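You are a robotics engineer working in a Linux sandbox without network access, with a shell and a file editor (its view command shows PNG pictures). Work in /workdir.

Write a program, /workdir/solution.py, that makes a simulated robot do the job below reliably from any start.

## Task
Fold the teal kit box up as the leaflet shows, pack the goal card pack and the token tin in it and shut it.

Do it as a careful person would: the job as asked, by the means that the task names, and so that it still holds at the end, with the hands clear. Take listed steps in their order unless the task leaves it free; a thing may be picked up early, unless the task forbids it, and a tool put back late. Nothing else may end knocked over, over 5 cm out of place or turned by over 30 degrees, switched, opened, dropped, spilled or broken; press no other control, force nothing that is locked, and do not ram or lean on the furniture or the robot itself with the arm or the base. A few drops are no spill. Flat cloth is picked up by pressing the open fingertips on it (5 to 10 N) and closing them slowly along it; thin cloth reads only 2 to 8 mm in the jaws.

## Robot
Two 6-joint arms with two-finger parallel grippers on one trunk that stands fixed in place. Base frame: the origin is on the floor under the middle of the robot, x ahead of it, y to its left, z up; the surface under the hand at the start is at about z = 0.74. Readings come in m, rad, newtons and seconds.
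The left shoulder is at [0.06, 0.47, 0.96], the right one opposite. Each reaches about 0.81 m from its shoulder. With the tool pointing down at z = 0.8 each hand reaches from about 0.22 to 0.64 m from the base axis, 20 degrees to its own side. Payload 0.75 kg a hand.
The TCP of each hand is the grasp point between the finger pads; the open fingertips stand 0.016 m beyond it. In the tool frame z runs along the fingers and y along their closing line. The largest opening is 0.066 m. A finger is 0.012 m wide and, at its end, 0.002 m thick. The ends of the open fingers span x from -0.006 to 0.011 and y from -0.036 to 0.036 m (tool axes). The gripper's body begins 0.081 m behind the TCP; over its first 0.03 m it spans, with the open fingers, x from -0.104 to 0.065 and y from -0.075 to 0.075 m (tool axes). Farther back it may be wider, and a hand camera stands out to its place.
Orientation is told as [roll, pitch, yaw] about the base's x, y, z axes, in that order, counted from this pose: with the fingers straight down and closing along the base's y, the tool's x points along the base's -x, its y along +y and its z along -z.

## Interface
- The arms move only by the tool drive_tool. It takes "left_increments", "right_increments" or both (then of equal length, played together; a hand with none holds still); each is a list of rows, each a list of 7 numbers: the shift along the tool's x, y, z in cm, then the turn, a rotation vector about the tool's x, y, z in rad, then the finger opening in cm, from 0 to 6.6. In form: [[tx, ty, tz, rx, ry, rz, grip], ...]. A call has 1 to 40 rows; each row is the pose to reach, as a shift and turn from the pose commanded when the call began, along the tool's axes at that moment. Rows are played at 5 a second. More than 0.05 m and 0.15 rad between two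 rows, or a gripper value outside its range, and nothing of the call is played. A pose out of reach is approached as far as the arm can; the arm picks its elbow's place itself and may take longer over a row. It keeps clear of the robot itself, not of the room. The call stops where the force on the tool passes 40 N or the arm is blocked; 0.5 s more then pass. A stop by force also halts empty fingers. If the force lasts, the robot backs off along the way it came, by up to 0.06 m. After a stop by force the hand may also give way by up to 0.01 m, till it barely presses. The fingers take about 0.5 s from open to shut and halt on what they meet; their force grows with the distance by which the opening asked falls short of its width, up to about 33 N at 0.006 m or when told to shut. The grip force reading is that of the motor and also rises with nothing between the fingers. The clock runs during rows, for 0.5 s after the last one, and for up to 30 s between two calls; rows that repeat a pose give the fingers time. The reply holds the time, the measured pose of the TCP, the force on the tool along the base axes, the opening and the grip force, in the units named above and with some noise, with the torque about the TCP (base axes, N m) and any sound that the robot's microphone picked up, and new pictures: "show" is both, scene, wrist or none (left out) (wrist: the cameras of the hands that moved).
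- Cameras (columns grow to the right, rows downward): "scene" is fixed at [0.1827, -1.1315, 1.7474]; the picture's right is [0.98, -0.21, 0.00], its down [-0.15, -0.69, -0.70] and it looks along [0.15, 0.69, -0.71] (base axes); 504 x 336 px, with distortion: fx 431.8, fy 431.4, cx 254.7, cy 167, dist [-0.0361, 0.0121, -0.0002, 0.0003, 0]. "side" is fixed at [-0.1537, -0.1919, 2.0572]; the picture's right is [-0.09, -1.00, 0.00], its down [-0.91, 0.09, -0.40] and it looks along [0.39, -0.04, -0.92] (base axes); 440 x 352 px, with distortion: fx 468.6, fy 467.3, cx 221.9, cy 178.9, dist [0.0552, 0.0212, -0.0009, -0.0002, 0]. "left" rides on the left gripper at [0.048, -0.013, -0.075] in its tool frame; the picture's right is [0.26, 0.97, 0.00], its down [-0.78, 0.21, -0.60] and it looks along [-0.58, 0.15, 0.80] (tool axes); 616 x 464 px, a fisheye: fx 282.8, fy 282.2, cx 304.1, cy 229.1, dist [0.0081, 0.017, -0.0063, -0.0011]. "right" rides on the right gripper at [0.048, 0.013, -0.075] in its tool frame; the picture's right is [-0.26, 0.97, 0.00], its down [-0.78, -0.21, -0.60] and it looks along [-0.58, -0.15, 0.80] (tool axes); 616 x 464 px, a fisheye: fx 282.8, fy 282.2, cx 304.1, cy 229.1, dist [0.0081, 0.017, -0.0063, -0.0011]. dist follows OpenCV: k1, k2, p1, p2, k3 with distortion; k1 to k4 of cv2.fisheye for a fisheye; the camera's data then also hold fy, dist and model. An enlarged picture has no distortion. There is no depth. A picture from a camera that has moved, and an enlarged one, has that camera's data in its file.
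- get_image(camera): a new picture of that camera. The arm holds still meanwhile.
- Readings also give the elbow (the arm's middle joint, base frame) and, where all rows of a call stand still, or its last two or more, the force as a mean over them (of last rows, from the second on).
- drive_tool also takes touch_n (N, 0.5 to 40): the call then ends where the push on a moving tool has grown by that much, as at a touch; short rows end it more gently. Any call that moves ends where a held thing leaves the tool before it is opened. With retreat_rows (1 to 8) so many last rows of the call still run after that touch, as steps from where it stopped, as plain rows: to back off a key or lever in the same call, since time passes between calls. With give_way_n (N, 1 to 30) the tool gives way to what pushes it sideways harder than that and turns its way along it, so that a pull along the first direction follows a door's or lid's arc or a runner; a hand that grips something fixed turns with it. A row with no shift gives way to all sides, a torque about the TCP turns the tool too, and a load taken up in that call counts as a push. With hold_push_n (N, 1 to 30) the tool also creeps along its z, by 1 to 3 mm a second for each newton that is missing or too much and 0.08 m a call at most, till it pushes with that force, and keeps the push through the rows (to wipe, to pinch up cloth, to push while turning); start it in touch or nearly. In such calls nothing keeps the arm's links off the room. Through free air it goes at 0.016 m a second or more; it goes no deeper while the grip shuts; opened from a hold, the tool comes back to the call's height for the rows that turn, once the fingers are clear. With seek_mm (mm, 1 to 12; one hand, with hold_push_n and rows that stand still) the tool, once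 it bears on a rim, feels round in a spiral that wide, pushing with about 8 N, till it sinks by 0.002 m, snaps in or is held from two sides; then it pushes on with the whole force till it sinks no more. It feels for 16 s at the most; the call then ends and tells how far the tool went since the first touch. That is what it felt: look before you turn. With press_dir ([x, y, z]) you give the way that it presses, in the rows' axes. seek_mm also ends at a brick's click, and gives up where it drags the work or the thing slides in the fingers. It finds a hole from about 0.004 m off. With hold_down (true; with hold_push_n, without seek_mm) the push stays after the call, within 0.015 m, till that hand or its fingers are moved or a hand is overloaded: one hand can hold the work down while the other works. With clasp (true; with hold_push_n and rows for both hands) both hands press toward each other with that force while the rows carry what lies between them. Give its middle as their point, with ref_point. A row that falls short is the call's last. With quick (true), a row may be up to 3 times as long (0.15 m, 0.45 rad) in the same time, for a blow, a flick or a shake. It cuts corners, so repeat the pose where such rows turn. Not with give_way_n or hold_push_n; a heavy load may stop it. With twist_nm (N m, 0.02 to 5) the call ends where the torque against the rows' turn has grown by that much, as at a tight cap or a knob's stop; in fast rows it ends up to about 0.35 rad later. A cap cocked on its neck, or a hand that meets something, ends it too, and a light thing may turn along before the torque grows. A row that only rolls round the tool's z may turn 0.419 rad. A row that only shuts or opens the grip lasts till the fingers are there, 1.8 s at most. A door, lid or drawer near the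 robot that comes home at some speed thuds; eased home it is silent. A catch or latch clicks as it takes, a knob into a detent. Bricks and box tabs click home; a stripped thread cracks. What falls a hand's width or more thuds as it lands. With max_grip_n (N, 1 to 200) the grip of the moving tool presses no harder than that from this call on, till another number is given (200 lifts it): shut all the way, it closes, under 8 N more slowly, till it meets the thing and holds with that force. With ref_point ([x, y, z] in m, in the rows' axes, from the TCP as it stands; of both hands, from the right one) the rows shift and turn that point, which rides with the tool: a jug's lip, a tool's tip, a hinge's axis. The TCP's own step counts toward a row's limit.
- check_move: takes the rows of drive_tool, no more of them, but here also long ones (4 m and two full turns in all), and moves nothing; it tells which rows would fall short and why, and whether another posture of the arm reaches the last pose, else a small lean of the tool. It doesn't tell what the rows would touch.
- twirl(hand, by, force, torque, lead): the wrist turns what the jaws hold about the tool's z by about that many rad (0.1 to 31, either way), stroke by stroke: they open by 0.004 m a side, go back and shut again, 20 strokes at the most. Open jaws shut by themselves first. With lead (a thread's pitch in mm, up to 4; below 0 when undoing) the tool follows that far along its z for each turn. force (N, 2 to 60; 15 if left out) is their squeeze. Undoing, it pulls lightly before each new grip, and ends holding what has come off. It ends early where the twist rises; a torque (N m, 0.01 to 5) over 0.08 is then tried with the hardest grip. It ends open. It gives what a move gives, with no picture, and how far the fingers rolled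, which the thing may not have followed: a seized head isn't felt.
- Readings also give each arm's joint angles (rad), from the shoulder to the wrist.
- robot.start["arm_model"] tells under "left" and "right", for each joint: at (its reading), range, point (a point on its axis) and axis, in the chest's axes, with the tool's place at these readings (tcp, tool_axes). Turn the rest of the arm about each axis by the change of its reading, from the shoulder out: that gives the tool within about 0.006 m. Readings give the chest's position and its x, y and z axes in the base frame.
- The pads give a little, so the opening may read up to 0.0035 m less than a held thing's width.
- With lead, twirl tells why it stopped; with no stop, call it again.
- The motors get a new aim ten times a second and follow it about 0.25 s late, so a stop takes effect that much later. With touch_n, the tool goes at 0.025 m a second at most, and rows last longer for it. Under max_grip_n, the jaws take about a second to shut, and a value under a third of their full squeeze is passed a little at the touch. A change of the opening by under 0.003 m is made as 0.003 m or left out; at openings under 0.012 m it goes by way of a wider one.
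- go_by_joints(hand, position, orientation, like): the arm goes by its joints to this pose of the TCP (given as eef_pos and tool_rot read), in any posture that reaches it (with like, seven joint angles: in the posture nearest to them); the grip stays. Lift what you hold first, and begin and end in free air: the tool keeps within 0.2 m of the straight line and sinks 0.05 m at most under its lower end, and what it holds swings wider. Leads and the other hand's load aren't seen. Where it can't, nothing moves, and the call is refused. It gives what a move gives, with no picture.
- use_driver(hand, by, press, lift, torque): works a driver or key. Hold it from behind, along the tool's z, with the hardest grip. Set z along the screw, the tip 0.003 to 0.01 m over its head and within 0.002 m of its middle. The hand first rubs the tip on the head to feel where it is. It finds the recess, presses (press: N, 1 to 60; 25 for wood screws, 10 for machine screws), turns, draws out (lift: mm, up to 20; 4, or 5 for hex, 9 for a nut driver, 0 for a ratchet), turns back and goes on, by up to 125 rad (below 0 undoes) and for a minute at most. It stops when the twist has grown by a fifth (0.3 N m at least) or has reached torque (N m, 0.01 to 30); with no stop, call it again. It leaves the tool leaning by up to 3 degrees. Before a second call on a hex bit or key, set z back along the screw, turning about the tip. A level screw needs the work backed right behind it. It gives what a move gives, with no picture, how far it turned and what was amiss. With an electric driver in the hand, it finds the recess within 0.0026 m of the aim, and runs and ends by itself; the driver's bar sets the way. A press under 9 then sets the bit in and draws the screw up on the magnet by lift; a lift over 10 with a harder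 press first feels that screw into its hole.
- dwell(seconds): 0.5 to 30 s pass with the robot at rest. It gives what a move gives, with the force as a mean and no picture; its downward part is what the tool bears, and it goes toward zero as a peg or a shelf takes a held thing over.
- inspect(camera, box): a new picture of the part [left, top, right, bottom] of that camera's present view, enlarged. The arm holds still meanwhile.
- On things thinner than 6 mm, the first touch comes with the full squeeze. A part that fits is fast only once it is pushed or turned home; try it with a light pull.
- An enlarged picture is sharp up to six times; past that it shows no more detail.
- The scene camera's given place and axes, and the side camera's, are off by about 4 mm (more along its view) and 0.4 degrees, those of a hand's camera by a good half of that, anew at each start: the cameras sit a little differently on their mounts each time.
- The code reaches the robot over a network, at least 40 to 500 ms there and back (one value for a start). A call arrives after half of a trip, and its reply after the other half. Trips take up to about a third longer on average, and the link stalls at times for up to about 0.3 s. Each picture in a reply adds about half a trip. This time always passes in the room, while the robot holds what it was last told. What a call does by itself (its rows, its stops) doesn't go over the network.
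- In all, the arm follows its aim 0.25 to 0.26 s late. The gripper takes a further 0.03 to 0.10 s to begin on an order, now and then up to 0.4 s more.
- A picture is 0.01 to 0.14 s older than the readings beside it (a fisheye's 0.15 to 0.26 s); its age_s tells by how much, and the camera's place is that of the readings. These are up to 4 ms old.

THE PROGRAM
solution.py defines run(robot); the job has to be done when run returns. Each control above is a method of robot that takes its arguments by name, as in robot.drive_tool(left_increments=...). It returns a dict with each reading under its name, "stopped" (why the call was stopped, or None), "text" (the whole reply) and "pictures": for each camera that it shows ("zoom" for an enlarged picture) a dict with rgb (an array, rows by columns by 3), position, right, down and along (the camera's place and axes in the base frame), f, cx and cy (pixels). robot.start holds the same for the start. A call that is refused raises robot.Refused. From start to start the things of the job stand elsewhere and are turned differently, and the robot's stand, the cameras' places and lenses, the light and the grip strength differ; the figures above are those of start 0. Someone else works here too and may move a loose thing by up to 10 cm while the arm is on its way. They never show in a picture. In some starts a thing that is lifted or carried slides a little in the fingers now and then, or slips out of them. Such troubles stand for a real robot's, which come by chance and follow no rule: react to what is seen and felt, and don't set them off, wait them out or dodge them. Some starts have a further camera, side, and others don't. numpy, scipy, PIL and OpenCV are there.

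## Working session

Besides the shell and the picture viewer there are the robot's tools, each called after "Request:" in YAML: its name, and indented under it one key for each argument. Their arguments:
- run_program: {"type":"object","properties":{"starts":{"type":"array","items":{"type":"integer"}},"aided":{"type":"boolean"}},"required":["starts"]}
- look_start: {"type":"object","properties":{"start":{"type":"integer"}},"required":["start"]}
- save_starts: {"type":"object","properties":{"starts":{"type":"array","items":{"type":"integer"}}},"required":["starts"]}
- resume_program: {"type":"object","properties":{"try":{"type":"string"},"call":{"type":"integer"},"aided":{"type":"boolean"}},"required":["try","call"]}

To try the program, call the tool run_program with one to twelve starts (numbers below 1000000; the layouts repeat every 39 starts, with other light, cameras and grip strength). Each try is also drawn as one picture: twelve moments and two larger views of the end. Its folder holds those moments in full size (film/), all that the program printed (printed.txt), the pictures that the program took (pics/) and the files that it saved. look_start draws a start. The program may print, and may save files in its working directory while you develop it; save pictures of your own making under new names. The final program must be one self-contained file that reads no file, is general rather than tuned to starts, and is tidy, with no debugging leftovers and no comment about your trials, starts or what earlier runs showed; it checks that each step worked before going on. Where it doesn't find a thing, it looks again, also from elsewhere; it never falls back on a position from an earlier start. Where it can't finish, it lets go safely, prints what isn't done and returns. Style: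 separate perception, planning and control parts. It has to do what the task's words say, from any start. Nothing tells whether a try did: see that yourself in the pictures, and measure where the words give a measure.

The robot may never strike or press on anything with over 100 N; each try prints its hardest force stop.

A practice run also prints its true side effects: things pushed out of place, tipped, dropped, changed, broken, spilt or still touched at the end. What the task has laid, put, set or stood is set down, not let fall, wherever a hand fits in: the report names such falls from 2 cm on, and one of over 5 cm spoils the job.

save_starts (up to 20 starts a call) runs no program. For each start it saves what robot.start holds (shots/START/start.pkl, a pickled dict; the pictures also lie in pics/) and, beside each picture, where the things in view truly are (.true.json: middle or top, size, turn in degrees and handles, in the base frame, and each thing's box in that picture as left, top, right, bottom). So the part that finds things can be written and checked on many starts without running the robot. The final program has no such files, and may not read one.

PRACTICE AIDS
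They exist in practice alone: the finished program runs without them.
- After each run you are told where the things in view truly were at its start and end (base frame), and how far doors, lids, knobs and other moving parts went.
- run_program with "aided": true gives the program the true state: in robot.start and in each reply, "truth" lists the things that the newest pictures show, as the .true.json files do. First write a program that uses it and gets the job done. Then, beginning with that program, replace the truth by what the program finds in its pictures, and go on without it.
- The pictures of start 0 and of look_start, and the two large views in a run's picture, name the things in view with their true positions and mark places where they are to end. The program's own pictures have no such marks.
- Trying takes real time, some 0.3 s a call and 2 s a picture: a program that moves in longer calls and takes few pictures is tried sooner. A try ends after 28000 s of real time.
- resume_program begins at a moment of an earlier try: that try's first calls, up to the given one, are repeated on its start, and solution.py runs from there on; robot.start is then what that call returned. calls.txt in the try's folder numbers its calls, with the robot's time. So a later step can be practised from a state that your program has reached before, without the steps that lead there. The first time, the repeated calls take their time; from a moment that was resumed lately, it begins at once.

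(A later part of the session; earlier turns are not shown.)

```bash
cd /workdir && ls && wc -l src/*.py && cat tools/stub.py && ls runs 2>/dev/null | tail -20
```

```text
dev
pics
runs
shots
solution.py
src
start0
tools
view
    86 src/00_head.py
   302 src/10_models.py
    21 src/12_hand.py
    90 src/20_camera.py
   183 src/22_tracker.py
    42 src/24_calib.py
   101 src/26_scene.py
    71 src/30_mover.py
   364 src/32_steps.py
   185 src/33_stages.py
   352 src/34_planner.py
    30 src/36_views.py
   222 src/50_control.py
   255 src/60_job.py
  2304 total
exec(open('/workdir/tools/debug.py').read())
def run(robot): debug(robot)
078_start4
078_start5
078_start8
078_start9
079_start4
080_start3
081_start16
082_start11
082_start6
082_start7
083_start13
083_start14
083_start16
083_start17
083_start19
083_start2
083_start3
083_start6
083_start7
083_start9
```

```bash
cd /workdir && cat src/00_head.py src/10_models.py src/12_hand.py
```

```text
"""Fold the teal kit box, pack the card pack and the token tin in it, and shut it.

Lengths are in mm, angles in degrees (joint angles in rad), forces in N.
Box frame: the origin lies on the table under the middle of the box floor, v points
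to the lid, u to the far side (to the right, seen from the box's front) and z up.
"""
import re
from collections import Counter, namedtuple
from contextlib import suppress
from functools import partial
from itertools import product

import cv2
import numpy as np
from scipy.ndimage import map_coordinates
from scipy.optimize import least_squares
from scipy.spatial import cKDTree
from scipy.spatial.transform import Rotation

LEFT, RIGHT = "left", "right"
HANDS = (LEFT, RIGHT)
OTHER = {LEFT: RIGHT, RIGHT: LEFT}
DEG = np.pi / 180
TABLE = 740.0
ATTEMPTS = 4
UP = np.array([0.0, 0.0, 1.0])
TOOL_DOWN = np.diag([-1.0, 1.0, -1.0])


class Trouble(Exception):
    """A step did not work."""


class Stopped(Trouble):
    """The robot ended a move early."""


def vec(*values):
    return np.array(values, float)


def sin(degrees):
    return np.sin(degrees * DEG)


def cos(degrees):
    return np.cos(degrees * DEG)


def wrap(degrees, period=360):
    return (degrees + period / 2) % period - period / 2


def rotation(vector):
    return cv2.Rodrigues(np.array(vector, float))[0]


def rotation_vector(matrix):
    return Rotation.from_matrix(matrix).as_rotvec()


def about(axis, degrees):
    """Rotation about the x (0), y (1) or z (2) axis; an array of angles gives a stack."""
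    c, s = cos(np.asarray(degrees, float)), sin(np.asarray(degrees, float))
    i, j = (axis + 1) % 3, (axis + 2) % 3
    matrix = np.zeros(c.shape + (3, 3))
    matrix[..., axis, axis] = 1
    matrix[..., i, i] = matrix[..., j, j] = c
    matrix[..., j, i], matrix[..., i, j] = s, -s
    return matrix


def attitude(heading=0, pitch=0, roll=0):
    """Tool axes: pitch points the fingers along the heading, roll to its left."""
    return about(2, heading) @ about(0, roll) @ about(1, -pitch) @ TOOL_DOWN


def leaning(heading, by, toward):
    """Tool axes with the wrist leant by an angle toward a compass direction."""
    return rotation(vec(-sin(toward), cos(toward), 0) * by * DEG) @ attitude(heading)


def length(vectors):
    return np.linalg.norm(vectors, axis=-1)


# ======================================================================================
# Models: the box, the things to pack, the arms and the grippers
# ======================================================================================

CARD = 2.7
MID = CARD / 2
FLOOR_U, FLOOR_V, WALL, WALL_TOP = 84.0, 71.6, 43.1, 6.7
EAR_V, WING_U, LID_V, FLAP_V = 68.2, 79.6, 114.7, 247.6
SIDE_NAME = {1: "far", -1: "near"}
END_NAME = {1: "back", -1: "front"}

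Panel = namedtuple("Panel", "parent hinge outward outline")


def make_panels():
    """The flat blank, parents first; outlines run counter-clockwise."""
    def mirrored(points):
        return [(-u, v) for u, v in points[::-1]]

    def both(points):
        return points + mirrored(points)

    panels = {
        "floor": Panel(None, None, None, both([(84, -71.6), (84, 71.6)])),
        "front wall": Panel("floor", (0, -71.6), (0, -1), both([(84, -114.7), (84, -71.6)])),
        "wall top": Panel("front wall", (0, -114.7), (0, -1), both([(81.5, -121.4), (81.5, -114.7)])),
        "inner wall": Panel("wall top", (0, -121.4), (0, -1), both(
            [(28, -162), (30, -164.7), (61, -164.7), (63, -162), (78.5, -162), (81.5, -121.4)])),
        "back wall": Panel("floor", (0, 71.6), (0, 1), both([(84, 71.6), (84, 114.7)])),
        "lid": Panel("back wall", (0, 114.7), (0, 1), both([(79.7, 114.7), (79.7, 247.6)])),
        "flap": Panel("lid", (0, 247.6), (0, 1), both([(74.5, 247.6), (63, 282)])),
    }
    for s, name in SIDE_NAME.items():
        placed = list if s > 0 else mirrored
        side = name + " side"
        panels[side] = Panel("floor", (84 * s, 0), (s, 0), placed(
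            [(84, -68.2), (127.2, -68.2), (127.2, 68.2), (84, 68.2)]))
        panels[name + " front ear"] = Panel(side, (0, -68.2), (0, -1), placed(
            [(86.8, -123.5), (115, -123.5), (125, -107), (125, -68.2), (86.8, -68.2)]))
        panels[name + " back ear"] = Panel(side, (0, 68.2), (0, 1), placed(
            [(86.8, 68.2), (125, 68.2), (125, 100), (115, 117.5), (86.8, 117.5)]))
        panels[name + " wing"] = Panel("lid", (79.6 * s, 0), (s, 0), placed(
            [(79.6, 120.5), (88, 123), (98, 131), (108, 144), (114.5, 158), (114.5, 227), (79.6, 240.5)]))
    return panels


PANELS = make_panels()
NAMES = list(PANELS)
HINGES = NAMES[1:]
SIDES, FRONT_EARS, BACK_EARS, WINGS = (tuple(f"{name} {part}" for name in SIDE_NAME.values())
                                       for part in ("side", "front ear", "back ear", "wing"))


def chain(name):
    """The hinges between the floor and a panel."""
    return [] if name == "floor" else chain(PANELS[name].parent) + [name]


def hull_lines(outline):
    """Outward normals and offsets of an outline's convex hull."""
    hull = cv2.convexHull(np.array(outline, np.float32))[:, 0].astype(float)
    edge = np.roll(hull, -1, 0) - hull
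    normal = np.c_[edge[:, 1], -edge[:, 0]] / length(edge)[:, None]
    return normal, (hull * normal).sum(1)


HULLS = [hull_lines(panel.outline) for panel in PANELS.values()]
CARRIES = np.array([[hinge in chain(name) for hinge in HINGES] for name in NAMES])


def outside_by(index, points):
    """How far points of a panel's plane lie outside its outline."""
    normal, offset = HULLS[index]
    return (points[..., :2] @ normal.T - offset).max(-1)


def crease_at(index, point):
    """The hinge on which a point of a panel's outline lies, or -1 on a cut edge."""
    for other, name in enumerate(NAMES):
        joined = PANELS[name].parent == NAMES[index] or PANELS[NAMES[index]].parent == name
        if joined and outside_by(other, point) < 0.5:
            return max(index, other) - 1
    return -1


def sample_panels(edge_step=4.0, face_step=13.0):
    """Rows of (panel, u, v, du, dv, hinge) along the outlines and of (panel, u, v) on the faces."""
    edges, faces = [], []
    for index, panel in enumerate(PANELS.values()):
        outline = np.array(panel.outline, float)
        for a, b in zip(outline, np.roll(outline, -1, 0)):
            count = int(length(b - a) / edge_step)
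            for i in range(count):
                point = a + (b - a) * (i + 0.5) / count
                edges.append((index, *point, *(b - a) / length(b - a), crease_at(index, point)))
        low, high = outline.min(0) + 3, outline.max(0) - 3
        grid = product(*(np.linspace(a, b, int((b - a) / face_step) + 2) for a, b in zip(low, high)))
        faces += [(index, *point) for point in grid if outside_by(index, np.array(point)) < -2.9]
    return np.array(edges), np.array(faces)


EDGE_SAMPLES, FACE_SAMPLES = sample_panels()


class Placed:
    """Something with a frame on the table, at a place (x, y, yaw)."""

    place = None

    @property
    def origin(self):
        return vec(*self.place[:2], TABLE)

    @property
    def axes(self):
        return about(2, self.place[2])

    def to_base(self, points):
        return np.asarray(points, float) @ self.axes.T + self.origin

    def to_own(self, points):
        return (np.asarray(points, float) - self.origin) @ self.axes


class Box(Placed):
    """Place and hinge angles of the box."""

    name = "box"

    def __init__(self, state=()):
        self.state = np.zeros(3 + len(HINGES))
        self.state[:len(state)] = state
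        self.place = self.state[:3]

    def __getitem__(self, hinge):
        return self.state[3 + HINGES.index(hinge)]

    def folded(self, angles):
        box = Box(self.state)
        for hinge, angle in angles.items():
            box.state[3 + HINGES.index(hinge)] = angle
        return box

    def moved(self, place):
        return Box(np.r_[place, self.state[3:]])

    def rolled(self):
        """Whether the inner wall is down behind the front wall; nothing else keeps that upright."""
        return self["front wall"] > 75

    def shut(self):
        """Whether the lid is so far down that its flap is inside."""
        return self.rolled() and self["back wall"] + self["lid"] > 165

    def held(self):
        """The angles of the hinges that a rolled front wall holds, and of those inside a shut box."""
        if not self.rolled():
            return {}
        held = dict.fromkeys(("front wall", *SIDES, *FRONT_EARS), 89) | {"wall top": 86, "inner wall": 94}
        if self.shut():
            held |= dict.fromkeys((*BACK_EARS, *WINGS), 92) | {"flap": 86}
        return held

    def settled(self):
        return self.folded(self.held())

    def outline(self):
        return self.points(EDGE_SAMPLES)

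    def footprint(self):
        """Points of the table that lie under the box."""
        points = np.vstack([self.points(), self.outline()[::2]])
        return np.c_[points[:, :2], np.full(len(points), TABLE)]

    def frames(self):
        """For each panel, the turn and shift from the flat blank to the base frame."""
        frames = {"floor": (self.axes, self.origin)}
        for name, angle in zip(HINGES, self.state[3:]):
            parent, hinge, outward, _ = PANELS[name]
            turn, shift = frames[parent]
            fold = rotation(vec(outward[1], -outward[0], 0) * angle * DEG)
            pivot = vec(*hinge, MID)
            frames[name] = turn @ fold, shift + turn @ (pivot - fold @ pivot)
        return tuple(map(np.array, zip(*frames.values())))

    def points(self, samples=FACE_SAMPLES):
        """Samples in the middle of the card, in the base frame."""
        turns, shifts = self.frames()
        index = samples[:, 0].astype(int)
        flat = np.c_[samples[:, 1:3], np.full(len(samples), MID)]
        return np.einsum("nij,nj->ni", turns[index], flat) + shifts[index]


THING_HEIGHT = 19.0
PLATE_EDGE, PLATE_HEIGHTS = 170.0, (50.0, 93.0)
TABLE_DEPTH = 490.0
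LEAFLET_SLOPE, LEAFLET_HEIGHT = 0.73, 265.0


def outside(*gaps):
    """Distance from a region, given how far a point lies beyond each of its faces."""
    gaps = np.broadcast_arrays(*gaps)
    return np.sqrt(sum(np.maximum(gap, 0) ** 2 for gap in gaps)) + np.minimum(np.maximum.reduce(gaps), 0)


class Room(namedtuple("Room", "far end leaflet_foot leaflet_edge")):
    """The table's far edge (x) and left end (y), and the foot (x) and left edge (y) of the leaning leaflet."""

    def clearance(self, points):
        """How much room points in the base frame have to spare."""
        x, y, z = points[..., 0], points[..., 1], points[..., 2] - TABLE
        plate = outside(x - PLATE_EDGE, z - PLATE_HEIGHTS[1], PLATE_HEIGHTS[0] - z) - 20
        wall = self.far - x - np.where(z < 160, 15, 30)
        slope = (self.leaflet_foot + LEAFLET_SLOPE * z - x) / np.hypot(1, LEAFLET_SLOPE)
        leaflet = outside(slope, y - self.leaflet_edge, z - LEAFLET_HEIGHT) - 8
        table = np.where(z < -4, y - self.end - 8, np.inf)
        return np.minimum(np.minimum(plate, wall), np.minimum(leaflet, table))

    def support(self, points):
        """How far points lie inside the table's outline."""
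        return np.minimum(self.end - points[..., 1], points[..., 0] - (self.far - TABLE_DEPTH))


def body_clearance(points):
    """How much room commanded points have from the part of its body that the robot keeps its hands off."""
    return outside(points[..., 0] - PLATE_EDGE, points[..., 2] - TABLE - PLATE_HEIGHTS[1]) - 15


class Thing(Placed):
    """A flat thing with rounded corners, lying at some height; it is gripped across its own x axis."""

    def __init__(self, name, half, rounding, place=(0, 0, 0), base=0.0):
        self.name, self.half, self.rounding, self.place, self.base = name, vec(*half), rounding, vec(*place), base
        self.round = rounding == max(half)

    def moved(self, place, base=None):
        return Thing(self.name, self.half, self.rounding, place, self.base if base is None else base)

    def riding(self, before, after):
        """The thing after the box that it lies in has moved."""
        return self.moved((*after.to_base(before.to_own(self.origin))[:2], self.place[2] + after.place[2] - before.place[2]))

    def distance(self, points):
        own = self.to_own(points)
        gaps = np.abs(own[..., :2]) - self.half + self.rounding
        return outside(outside(gaps[..., 0], gaps[..., 1]) - self.rounding, own[..., 2] - self.base - THING_HEIGHT)

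    def rim(self, inset=0.0, count=48):
        """Points round the top face in its own frame."""
        angles = np.arange(count) * 360 / count
        rays = np.c_[cos(angles), sin(angles)]
        reach = self.half[0] - inset if self.round else 1 / np.abs(rays / (self.half - inset)).max(1)[:, None]
        return np.c_[rays * reach, np.full(count, self.base + THING_HEIGHT)]

    def outline(self):
        return self.to_base(np.vstack([self.rim(), self.rim() - THING_HEIGHT * UP]))


PACK = Thing("goal card pack", (28, 43), 0)
TIN = Thing("token tin", (27, 27), 27)


UPPER_ARM, FOREARM, HAND_LENGTH = np.hypot(59.5, 300.0), 300.0, 199.8
ELBOW_OFFSET = np.arctan2(59.5, 300.0)
JOINT_RANGE = np.array([(-175, 175), (-104, 70), (2, 178), (-175, 175), (-105, 126), (-175, 175)]) * DEG
JOINT_AXES = ((2, -1), (1, 1), (1, 1), (2, -1), (1, 1), (2, -1))
LINKS = np.array([(0, 0, 0), (59.5, 0, 300), (0, 0, 200), (0, 0, 100), (0, 0, 105), (0, 0, 94.8)])
SHOULDER = {LEFT: vec(60, 470, 960), RIGHT: vec(60, -470, 960)}


def forward(hand, joints):
    """TCP, tool axes, and a point on and the direction of each joint's axis."""
    point, axes, pivots, directions = SHOULDER[hand], np.eye(3), [], []
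    for (axis, sign), link, angle in zip(JOINT_AXES, LINKS, joints):
        pivots.append(point)
        directions.append(sign * axes[:, axis])
        axes = axes @ about(axis, sign * angle / DEG)
        point = point + axes @ link
    return point, axes, np.array(pivots), np.array(directions)


def inverse(hand, tcp, axes):
    """Joint angles (elbow up, wrist unflipped) for one pose or a stack of poses."""
    wrist = tcp - HAND_LENGTH * axes[..., 2] - SHOULDER[hand]
    out, height = np.hypot(wrist[..., 0], wrist[..., 1]), wrist[..., 2]
    bend = np.arccos(np.clip((out ** 2 + height ** 2 - UPPER_ARM ** 2 - FOREARM ** 2)
                             / (2 * UPPER_ARM * FOREARM), -1, 1))
    waist = -np.arctan2(wrist[..., 1], wrist[..., 0])
    upper = np.arctan2(out, height) - np.arctan2(FOREARM * np.sin(bend), UPPER_ARM + FOREARM * np.cos(bend))
    rest = about(1, -(upper + bend) / DEG) @ about(2, waist / DEG) @ axes
    return np.stack([waist, upper - ELBOW_OFFSET, bend + ELBOW_OFFSET,
                     -np.arctan2(rest[..., 1, 2], rest[..., 0, 2]),
                     np.arccos(np.clip(rest[..., 2, 2], -1, 1)),
                     -np.arctan2(rest[..., 2, 1], -rest[..., 2, 0])], -1)


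def tool_pose(reply, hand):
    """The TCP and the tool axes as a reply reads them."""
    axes = Rotation.from_euler("xyz", reply[hand + "_tool_rot"]).as_matrix() @ TOOL_DOWN
    return 1000 * np.array(reply[hand + "_eef_pos"]), axes


OPEN = 66.0


def frustum(first, second):
    """Corners of two rectangles (x0, x1, y0, y1, z) in tool axes."""
    return np.array([(x, y, z) for x0, x1, y0, y1, z in (first, second) for x in (x0, x1) for y in (y0, y1)], float)


FINGER = frustum((-3, 9, 0, 2, 16), (-26, 30, 6, 25, -48))
GRIPPER_BODY = np.vstack([
    frustum((-15, 21, -75, 75, -74), (-15, 21, -75, 75, -98)),
    frustum((43, 65, -24, 24, -70), (20, 65, -24, 24, -92)),
    frustum((-110, -95, -25, 25, -97), (-110, -40, -25, 25, -137)),
    frustum((-33, 33, -33, 33, -150), (-33, 33, -33, 33, -220))])


def fingers(opening):
    """Corner points of the two fingers in tool axes."""
    return [(FINGER + vec(0, opening / 2, 0)) * (1, s, 1) for s in (1, -1)]
```

```bash
cd /workdir && cat src/30_mover.py src/32_steps.py
```

```text
# ======================================================================================
# Planning: waypoints
# ======================================================================================

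TIP = vec(3, 0, 16)
FREE = (0, 0, 0)

Pose = namedtuple("Pose", "tcp axes grip force point")
Pose.__doc__ = "A hand's pose in the base frame, its opening, and the force that a point of it exerts."

Way = namedtuple("Way", "at axes point grip force step turn rows", defaults=(None,) * 5 + (20, 0.11, 1))
Way.__doc__ = """A waypoint in the box frame: the tool's point goes to a place with given axes, opening and force.
What is left out stays as it is; step (mm) and turn (rad) limit one row."""


class Mover:
    """Turns waypoints into rows of poses."""

    def __init__(self):
        self.work, self.clicks = Box(), 0
        self.pose = {hand: Pose(np.zeros(3), TOOL_DOWN, OPEN, np.zeros(3), TIP) for hand in HANDS}

    def goal(self, pose, way):
        point = pose.point if way.point is None else vec(*way.point)
        axes = pose.axes if way.axes is None else self.work.axes @ way.axes
        at = pose.tcp + pose.axes @ point if way.at is None else self.work.to_base(way.at)
        force = pose.force if way.force is None else self.work.axes @ vec(*way.force)
        return Pose(at - axes @ point, axes, pose.grip if way.grip is None else way.grip, force, point)

    def legs(self, hand, ways):
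        """Start, goal and number of rows for each waypoint."""
        pose, legs = self.pose[hand], []
        for way in ways:
            goal = self.goal(pose, way)
            shift = goal.tcp - pose.tcp + (goal.axes - pose.axes) @ goal.point
            size = max(way.rows, length(shift) / way.step, length((goal.force - pose.force) * (1, 1, 0.5)) / 3.5,
                       length(rotation_vector(pose.axes.T @ goal.axes)) / way.turn)
            legs.append((pose, goal, int(np.ceil(size - 1e-6))))
            pose = goal
        return legs

    @staticmethod
    def between(start, goal, share):
        axes = start.axes @ rotation(rotation_vector(start.axes.T @ goal.axes) * share)
        at = (1 - share) * (start.tcp + start.axes @ goal.point) + share * (goal.tcp + goal.axes @ goal.point)
        return goal._replace(tcp=at - axes @ goal.point, axes=axes, force=start.force + (goal.force - start.force) * share)

    def move(self, **ways):
        """Move one hand or both; lists of equal length keep in step. Options of drive_tool may come along."""
        options = {key: ways.pop(key) for key in list(ways) if key not in HANDS}
        legs = {hand: self.legs(hand, ways[hand]) for hand in ways}
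        counts = {hand: [leg[2] for leg in legs[hand]] for hand in ways}
        if len(ways) == 2 and len(legs[LEFT]) == len(legs[RIGHT]):
            counts = dict.fromkeys(HANDS, np.maximum(*counts.values()))
        self.play({hand: [self.between(start, goal, (i + 1) / count)
                          for (start, goal, _), count in zip(legs[hand], counts[hand]) for i in range(count)]
                   for hand in ways}, **options)

    def go(self, hand, *ways, **options):
        self.move(**{hand: ways}, **options)

    def bracing(self, hand, force=FREE):
        """The waypoint for a hand that holds the box down while the other one pushes with a force."""
        return Way(force=(-force[0] / 2, -force[1] / 2, self.pose[hand].force[2]))

    def aim(self, hand):
        """Where the hand's working point is meant to be, in the box frame."""
        pose = self.pose[hand]
        return self.work.to_own(pose.tcp + pose.axes @ pose.point)


# ======================================================================================
# Planning: the hands' moves for each fold
# ======================================================================================

PRESS, JAMMED = 21.0, 27.0
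SHUT = 0.0
HEEL, TOE = (9, 0, 16), (-3, 0, 16)     # the fingertips' edges that touch first when the tool is pitched
ROLLED = 57                             # the most that a hand can roll with a fingertip on the table


def springy(angle):
    """The part of a first fold that springs back."""
    return min(angle, 22.5 + 0.325 * (angle - 22.5))


def direction(degrees, s=1):
    """A direction in the v-z plane, counted from the v axis (s = 1) or from its opposite (s = -1)."""
    return vec(0, s * cos(degrees), sin(degrees))


class Crease(namedtuple("Crease", "pivot flat raised radius offset stiffness rest lowest")):
    """A panel that a fingertip pushes round its crease, from the direction flat toward raised.

    The fingertip stays at a radius from the crease and an offset behind the panel.
    """

    def axes(self, angle):
        flat, raised = vec(*self.flat), vec(*self.raised)
        return np.array([cos(angle) * flat + sin(angle) * raised, cos(angle) * raised - sin(angle) * flat,
                         np.cross(flat, raised)])

    def at(self, angle):
        point = self.pivot + vec(self.radius, -self.offset, 0) @ self.axes(angle)
        return np.maximum(point, (-np.inf, -np.inf, self.lowest))

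    def force(self, angle):
        return vec(0, self.stiffness * np.clip(angle - self.rest, 0, springy(angle)) / self.radius, 0)


def press_on(spot, force=PRESS):
    return [Way(spot + 28 * UP, step=14), Way(spot + 8 * UP, step=10), Way(spot, step=3), Way(force=-force * UP)]


def lift_off(spot, height=90):
    return [Way(force=FREE), Way(spot + 25 * UP, step=10), Way(spot + height * UP)]


def capped(vector, limit):
    return vector * min(1, limit / (length(vector) + 1e-9))


def swing(hands, hand, crease, angles, limit=6, posture=lambda angle: Way()):
    """Push a panel through the angles or till it jams, adding the force that turns out to be missing.

    Returns the last angle, and the last force in the crease's axes.
    """
    extra = np.zeros(3)
    for angle in angles:
        force = crease.force(angle) @ crease.axes(angle) + extra
        hands.move(**{hand: [posture(angle)._replace(at=crease.at(angle), force=force, step=3.5)],
                      OTHER[hand]: [hands.bracing(OTHER[hand], force)]})
        if hands.tip(OTHER[hand])[2] > hands.aim(OTHER[hand])[2] + 8:
            raise Trouble("the box is lifting the hand that holds it down")
        if hands.load(hand) > JAMMED:
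            break
        extra = capped(extra + 0.7 * hands.missing(hand), limit)
    return angle, force @ crease.axes(angle).T


def overfold(hands, hand, crease, first, peak, back, limit=6, posture=lambda angle: Way()):
    """Bend a crease so far that it stays where it should, and let it spring back."""
    first = min(max(first, crease.rest - 15), peak - 30)
    angles = [*np.linspace(first, peak - 21, int((peak - 21 - first) / 17) + 2), peak - 14, peak - 7, peak, peak]
    peak, force = swing(hands, hand, crease, angles, limit, posture)
    angles = np.linspace(peak, back, 4)[1:]
    forces = [share * force @ crease.axes(angle) for angle, share in zip(angles, (0.5, 0.2, 0))]
    hands.move(**{hand: [posture(a)._replace(at=crease.at(a), force=f, step=5) for a, f in zip(angles, forces)],
                  OTHER[hand]: [hands.bracing(OTHER[hand], f) for f in forces]})


def strain(hands, steps, limit, tries=1):
    """Take both hands through pairs of waypoints, adding the forces that turn out to be missing."""
    extra = {hand: np.zeros(3) for hand in HANDS}
    for ways in steps:
        guided = [hand for hand, way in ways.items() if way.at is not None]
        for _ in range(tries):
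            hands.move(**{hand: [way._replace(force=way.force + extra[hand])] for hand, way in ways.items()})
            for hand in guided:
                extra[hand] = capped(extra[hand] + 0.65 * hands.missing(hand), limit)
            if all(length(hands.tip(hand) - hands.aim(hand)) < 5 for hand in guided):
                break


def on_lid(u, radius, angle):
    return vec(u, LID_V, 2) + radius * direction(angle)


def crease_lid(hands, peak):
    """Lift the lid by its flap, beyond the table's end, while the back wall is held down."""
    u, spot = 30, vec(-55, 98, 2)

    def arc(first, last, count, step):
        return [Way(on_lid(u, 147, angle) - 5 * UP, step=step) for angle in np.linspace(first, last, count)]

    hands.approach(left=Way((u, 305, 110), attitude(0, 0, -55), (3, 33, 16), OPEN),
                   right=Way(spot + (0, -30, 80), attitude(90, 42), HEEL, SHUT))
    hands.move(left=[Way((u, 305, 40)), Way((u, 300, -14), step=8), Way((u, 262, -14), step=8)],
               right=press_on(spot, 14))
    hands.go(LEFT, *arc(0, peak, 13, 10), Way(), *arc(peak, 25, 7, 14), Way((u, 305, 70), step=12))
    hands.move(left=[Way((u, 305, 150))], right=lift_off(spot))


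OVER_LID = Way((0, 140, 110), attitude(-90, 5), TIP, SHUT)
FRONT_RIDGE, RIDGE_PRESS = vec(0, -62, 45), 15.0
OVER_RIDGE = Way(FRONT_RIDGE + (0, -10, 70), attitude(-90, -40), TOE, OPEN)


def reach_under(hands, panel, ways):
    """Get the right hand's lower finger under a panel. Pressing the creased lid down tips the blank up for that."""
    if hands.work[panel] < 28:
        hands.go(LEFT, Way(on_lid(0, 40, 50), step=15), *[Way(on_lid(0, 40, a), step=5) for a in (35, 20, 7)],
                 Way(force=-2 * UP))
    hands.go(RIGHT, *ways)
    if hands.work[panel] < 28:
        hands.go(LEFT, Way(force=FREE), *[Way(on_lid(0, 40, a), step=5) for a in (25, 45)], Way((0, 140, 75), step=15))


def fold_side(hands, s, peak):
    def posture(angle):
        """The upper finger comes down once the side has passed it, which leaves room for the other hand."""
        grip = np.interp(angle, (75, 110), (OPEN, 46))
        return Way(point=(3, -grip / 2 - 2, 4), grip=grip)

    name, v, spot = SIDE_NAME[s] + " side", -58, vec(-29 * s, 24, 2)
    hands.approach(left=OVER_LID, right=Way((143 * s, v - 36, 110), attitude(27 * s, 0, ROLLED), (3, -35, 4), OPEN))
    reach_under(hands, name, [Way((143 * s, v - 36, 30), step=15), Way((142 * s, v - 34, 11), step=8),
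                              Way((122 * s, v, 8), step=8)])
    hands.go(LEFT, Way(spot + 65 * UP, attitude(-90, 20), HEEL, 52), *press_on(spot))
    crease = Crease((FLOOR_U * s, v, MID), (s, 0, 0), UP, 30, 9.35, 3.6, hands.work[name], 8)
    overfold(hands, RIGHT, crease, 30, peak, 80, 6, posture)
    hands.move(left=lift_off(spot), right=[Way((125 * s, v, 40), step=6), Way((125 * s, v, 110))])


def fold_ear(hands, s, f, peak):
    """Push the front (f = -1) or back (f = 1) ear of a side round, while the other hand holds the opposite wall."""
    hand, name = (LEFT if f > 0 else RIGHT), f"{SIDE_NAME[s]} {END_NAME[f]} ear"
    side, spot, press = min(hands.work[SIDE_NAME[s] + " side"], 88), vec(0, -92 * f, 2), PRESS
    holder = Way(spot + 90 * UP, attitude(90 * f, 20), HEEL, OPEN)
    rise = max(90 - side, 18)       # keeps the ear's tip out of the slots in the floor
    if hands.work.rolled():
        holder, spot, press, rise = OVER_RIDGE, FRONT_RIDGE, RIDGE_PRESS, 4
    inward = vec(-s * cos(rise), 0, sin(rise))
    pivot = vec(FLOOR_U * s, EAR_V * f, MID) + 17 * vec(s * cos(side), 0, sin(side))
    crease = Crease(pivot, (0, f, 0), inward, 35, 8, 1.1, hands.work[name], 10)

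    def posture(angle):
        lean = vec(s * np.interp(angle, (25, 90, 150), (23, 0, -20)), f * np.interp(angle, (0, 70), (10, 20)))
        return Way(axes=leaning(-55 * f * (s > 0), length(lean), np.arctan2(lean[1], lean[0]) / DEG))

    first = max(crease.rest - 25, 0)
    entry = crease._replace(offset=22).at(first)
    hands.approach(**{hand: Way(entry + 90 * UP, posture(first).axes, (3, 0, 14), SHUT), OTHER[hand]: holder})
    hands.move(**{hand: [Way(entry + 40 * UP), Way(entry, step=10)], OTHER[hand]: press_on(spot, press)})
    overfold(hands, hand, crease, first + 20, peak, 70, 3, posture)
    clear = crease._replace(offset=16).at(65)
    hands.move(**{hand: [Way(clear, step=6), Way(clear + 90 * UP, step=15)], OTHER[hand]: lift_off(spot)})


def on_inner_wall(wall, top, inner, radius):
    """A point in the inner wall at given hinge angles, and the direction in which folding moves it."""
    point = vec(0, -FLOOR_V, MID) + WALL * direction(wall, -1) + WALL_TOP * direction(wall + top, -1)
    return point + radius * direction(wall + top + inner, -1), direction(wall + top + inner + 90, -1)


def crease_inner_wall(hands):
    """Pinch the inner wall and turn it up, so that it will lean inward once the front wall stands."""
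    pinch = vec(0, -141, 28)

    def turned(wall, top, inner, share=1.0):
        return Way(on_inner_wall(wall, top, inner, 19.6)[0], attitude(0, 0, 90 - wall - top - inner), TIP,
                   force=-2.8 * share * UP, step=4, turn=0.1)

    hands.approach(left=OVER_LID, right=Way((0, -205, 80), attitude(0, 0, ROLLED), (3, -33, 16), OPEN))
    reach_under(hands, "front wall", [Way((0, -200, 38), step=12), Way(pinch, step=10)])
    hands.move(left=[Way((0, 170, 130))],
               right=[*[Way(pinch, point=(3, -w / 2, 16), grip=w) for w in (55, 44, 33, 22, 12)],
                      Way(pinch, point=(3, -1, 16), grip=SHUT, rows=4)])
    hands.go(RIGHT, turned(8, 16, 28), turned(3, 20, 50), turned(2, 22, 75), turned(2, 22, 95), Way(rows=2),
             turned(2, 12, 75, 0.5), turned(2, 4, 52, 0), Way(grip=30, rows=3))
    hands.go(RIGHT, Way(hands.aim(RIGHT) + (0, -25, 40), step=10), Way(hands.aim(RIGHT) + (0, -40, 80)))


def rolled(u, top, inner):
    """The right hand with one fingertip on the inner wall and the other behind the upright front wall."""
    height, radius = 27, 30
    point, push = on_inner_wall(90, top, inner, radius)
    force = 3.6 * max(inner - 54, 0) / radius * push
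    raising = point[2] * force[1] - (point[1] + FLOOR_V) * force[2]
    force += (0, max(140 - raising, 0) / height, 0)
    upper, lower = point - MID * push + (u, 0, 0), vec(u, -FLOOR_V - MID, height)
    span = upper - lower
    return Way((upper + lower) / 2, attitude(0, 0, min(np.arctan2(span[2], span[1]) / DEG, ROLLED)), TIP,
               length(span), force, 4, 0.1)


def roll_front(hands, u):
    """Raise the front wall and roll the inner wall down over the ears; the right hand ends up pinching both."""
    spot = vec(-6, 34, 2)
    hands.approach(left=OVER_LID, right=Way((u, -175, 90), attitude(0, 0, ROLLED), (3, -33, 16), OPEN))
    reach_under(hands, "front wall", [Way((u, -175, 60)), Way((u, -98, 18), step=10)])
    hands.go(LEFT, Way(spot + 80 * UP, attitude(-90, 31), HEEL, SHUT), *press_on(spot))
    swing(hands, RIGHT, Crease((u, -FLOOR_V, MID), (0, -1, 0), UP, 27, 2, 3.4, hands.work["front wall"], 5), (45, 60, 73, 82), 3)
    ways = [rolled(u, *angles) for angles in ((0, 35), (0, 60), (3, 75))]
    strain(hands, [{RIGHT: way, LEFT: hands.bracing(LEFT, way.force)} for way in ways], 2)
    for v, z, roll, grip, weight in ((-58, 39, 32, 36, 5), (-58, 35, 22, 31, 8), (-59, 31, 14, 28, 10), (-60, 27, 8, 24, 11)):
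        force = vec(0, 2.5 - 0.4 * weight, -weight)
        hands.move(left=[hands.bracing(LEFT, force)], right=[Way((u, v, z), attitude(0, 0, roll), TIP, grip, force, 2, 0.05)])
    for _ in range(ATTEMPTS):
        hands.go(RIGHT, Way(grip=SHUT, rows=6))
        if hands.width(RIGHT) < 11:
            break
        width = hands.width(RIGHT)
        hands.go(RIGHT, Way((u, width / 2 - FLOOR_V, 20), force=(0, -1, -10), grip=width + 6, rows=4))
    pinch = vec(u, -68.5, np.clip(hands.tip(RIGHT)[2], 5, 25))
    hands.move(left=[Way(force=FREE), Way(spot + (0, 8, 20), step=10), Way(spot + (-20, 30, 65))],
               right=[Way(pinch + (0, 2, 0), force=FREE), Way(pinch, attitude(0, 0, 3)), Way(pinch, attitude())])
    if hands.width(RIGHT) > 14:
        raise Trouble("the inner wall doesn't go down")


def lock_front(hands):
    """Roll the front wall over and press on its ridge till the tabs click home."""
    def press(hand, spot, force):
        hands.go(hand, Way(spot + 30 * UP), Way(spot + 8 * UP, step=8), Way(spot, step=2), Way(force=-force * UP))

    u, posture, clicks = 50, leaning(-90, 18, 170), hands.clicks
    pinched = not hands.work.rolled()
    if pinched:
        roll_front(hands, u)
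        hands.go(LEFT, Way((-62, 55, 80), posture, TIP))
    else:
        hands.approach(left=Way((-62, -50, 110), posture, TIP, SHUT), right=Way((u, -68, 110), attitude(), TIP, SHUT))
    v = hands.tip(RIGHT)[1] + 0.5
    press(LEFT, vec(-62, v, 47), 18)
    for force in (18, 25, 28) * pinched:
        hands.go(LEFT, Way(force=-force * UP))
        hands.go(RIGHT, Way(grip=12, rows=5))
        if hands.clicks > clicks:
            break
        hands.go(RIGHT, Way(grip=SHUT, rows=4))
    if pinched:
        hands.go(RIGHT, Way(grip=30, rows=3), Way((u, v, 85), step=12))
    if hands.clicks < clicks + 2:
        hands.go(RIGHT, Way(grip=SHUT, rows=2))
        press(RIGHT, vec(u, v, 46), 18)
        hands.move(**{hand: [Way(force=-27 * UP), Way(rows=3)] for hand in HANDS})
        hands.go(RIGHT, *lift_off(vec(u, v, 46), 40))
    hands.move(left=[Way(force=FREE)], right=[Way((u + 15, v - 45, 115))])
    hands.go(LEFT, Way((-64, v, 72), step=10), Way((-70, 70, 130)))


ABOVE_LID = Way((0, 155, 105), attitude(0, 0, 32), TIP, SHUT)


def hold_lid(hands, u=0):
    """Press the lid flat; the box tips up, and the hand passes between its back ears."""
    hands.go(RIGHT, Way(on_lid(u, 61, 40), step=12), *[Way(on_lid(u, 61, a), step=6) for a in (28, 14, 0)],
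             Way(force=-PRESS * UP))


def free_lid(hands):
    hands.go(RIGHT, Way(force=FREE), *[Way(on_lid(0, 61, a), step=7) for a in (14, 28, 45)], ABOVE_LID._replace(step=12))


def fold_wing(hands, s, peak):
    def posture(angle):
        """The upper finger comes down once the wing has passed it, which leaves room for the other hand."""
        grip = np.interp(angle, (60, 100), (56, 40))
        return Way(point=(3, grip / 2 + 2, 4), grip=grip)

    name, v = SIDE_NAME[s] + " wing", 220
    hands.approach(left=Way((126 * s, v + 50, 140), attitude(-22 * s, 0, -ROLLED), (3, 30, 4), 56), right=ABOVE_LID)
    hands.go(LEFT, Way((128 * s, v + 50, 55), step=15), Way((124 * s, v + 30, 35), step=10), Way((110 * s, v, 11), step=8))
    hold_lid(hands, 9 * (s < 0))
    crease = Crease((WING_U * s, v, MID), (s, 0, 0), UP, 27, 9.35, 3.4, hands.work[name], 11)
    overfold(hands, LEFT, crease, 35, peak, 95, 6, posture)
    hands.move(left=[Way((100 * s, v, 60), step=6), Way((100 * s, v + 30, 130))], right=[hands.bracing(RIGHT)])
    free_lid(hands)


def fold_flap(hands, peak):
    u = 46
    hands.approach(left=Way((u, 320, 130), attitude(0, 0, -ROLLED), (3, 34, 15), OPEN), right=ABOVE_LID)
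    hands.go(LEFT, Way((u, 330, 45), step=15), Way((u, 274, 10), step=8))
    hold_lid(hands)
    overfold(hands, LEFT, Crease((u, FLAP_V, MID), (0, 1, 0), UP, 26, 2.35, 3.2, hands.work["flap"], 2), 35, peak, 60)
    hands.move(left=[Way((u, 285, 45), step=6), Way((u, 300, 130))], right=[hands.bracing(RIGHT)])
    free_lid(hands)


def behind_lid(wall, lid, radius, offset=2.5):
    """A point behind the lid at given hinge angles, and the direction in which shutting moves it."""
    push = direction(wall + lid + 90)
    return vec(0, FLOOR_V, MID) + WALL * direction(wall) + radius * direction(wall + lid) - offset * push, push


def raise_back_wall(hands):
    """Slide the fingertips down behind the lid and push the back wall upright."""
    spot = vec(0, -18, 2)
    hands.approach(left=Way((0, 310, 130), attitude(-90, 49), TOE, SHUT),
                   right=Way(spot + 110 * UP, attitude(-90, -24), TOE, OPEN))
    hands.move(left=[Way((0, 290, 35), step=15), Way((0, 215, 20), step=8)], right=press_on(spot))
    hands.go(LEFT, *[Way(behind_lid(wall, lid, 100)[0], step=8) for wall, lid in ((0, 24), (3, 37), (5, 50), (7, 58))],
             Way(behind_lid(7, 58, 60)[0], step=8), Way(behind_lid(7, 58, 30)[0], force=(0, -2, 0), step=6),
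             Way((0, 116, 10), force=(0, -3, 0), step=4))

    def pushed(angle, radius=33, share=1.0):
        push = direction(angle + 90)
        force = share * (3.4 * springy(angle) / radius * push - (0, 1.5 * (angle < 40), 0))
        return Way(vec(0, FLOOR_V, MID) + radius * direction(angle) - (6 - angle / 18) * push, force=force, step=4)

    ways = [pushed(22, 38), pushed(34, 35), pushed(50), pushed(70), pushed(90), pushed(93)]
    strain(hands, [{LEFT: way, RIGHT: hands.bracing(RIGHT, way.force)} for way in ways], 5)
    hands.move(left=[pushed(80, share=0.6), pushed(60, share=0.2), pushed(40, share=0), Way((0, 150, 35))],
               right=[hands.bracing(RIGHT)])
    hands.move(left=[Way((0, 230, 90)), Way((0, 250, 200))], right=lift_off(spot, 110))


def spanning(lid, force):
    """The left hand with its lower finger behind the upright back wall and its upper one on the lid."""
    points = np.array([behind_lid(90, lid, radius, 2.35)[0] for radius in np.linspace(40, 66, 261)])
    back = FLOOR_V + MID - points[:, 1]
    down = np.sqrt(np.maximum((OPEN + 1) ** 2 - back ** 2, 0))
    i = np.abs(points[:, 2] - down - (24 + 0.4 * (90 - lid))).argmin()
    return Way(points[i], attitude(0, 0, -np.arctan2(down[i], back[i]) / DEG), force=vec(*force), step=3, turn=0.06)


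def shut_lid(hands):
    """Bring the lid over, bend the flap in behind the front wall and press the lid home."""
    def pushed(wall, lid, roll):
        point, push = behind_lid(wall, lid, 58, 2.35)
        return Way(point, attitude(0, 0, -roll), force=3.4 * max(lid - 33, 0) / 58 * push, step=5)

    edge = vec(0, -45, 46)
    if hands.work.shut():
        hands.approach(right=OVER_RIDGE._replace(at=edge + 80 * UP, axes=attitude(-90, -25)))
        hands.go(RIGHT, Way(edge + 45 * UP), Way(edge, step=4), Way(force=-16 * UP), Way(rows=3), *lift_off(edge))
        return
    hands.approach(left=Way((0, 240, 200), attitude(0, 0, -48), (3, -34, 16), OPEN), right=OVER_RIDGE)
    hands.move(left=[Way((0, 200, 120)), Way((0, 160, 100))], right=press_on(FRONT_RIDGE, RIDGE_PRESS))
    hands.go(LEFT, pushed(35, 28, 48), pushed(48, 33, 48), pushed(60, 38, 46), pushed(75, 44, 42), pushed(85, 50, 38),
             pushed(90, 56, 35), spanning(62, (0, -1.5, -1.6)))
    hands.move(left=[Way(force=-1.6 * UP)], right=[Way(force=FREE)])
    hands.go(RIGHT, Way((0, -68, 54), step=5), Way((0, -84, 57), step=6), Way((0, -95, 70), attitude(-90, -25), step=8))
    tucks = [(62, -76, 68, 0, 1.6), (62, -69, 63, 1.5, 1.6), (62, -62, 59, 2.8, 1.6), (62, -57, 56, 3.2, 1.6),
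             (62, -57, 56, 3.2, 1.6), (67, -56, 51, 3.5, 3), (72, -56, 50, 3.5, 7), (77, -57, 50, 4, 9), (81, -61, 50, 3, 10)]
    strain(hands, [{LEFT: spanning(lid, (0, -push, -weight)),
                    RIGHT: Way((0, v, z), force=vec(0, push, 0.2 * weight * (lid > 62)), step=3)}
                   for lid, v, z, push, weight in tucks], 4)
    hands.move(left=[spanning(86, (0, 0, -10))], right=[Way((0, -75, 53), force=FREE, step=4)])
    hands.go(RIGHT, Way((0, -75, 85), step=8), Way(edge + 39 * UP, step=8), Way(edge, step=4), Way(force=-6 * UP))
    start = hands.aim(LEFT)
    hands.go(LEFT, Way(force=FREE), Way(start + (0, 10, 25), step=4), Way(start + (0, 90, 120)))
    hands.go(RIGHT, Way(force=FREE), Way(edge + 14 * UP, step=2), Way(edge + 54 * UP, step=8), Way((0, -120, 130)))
```

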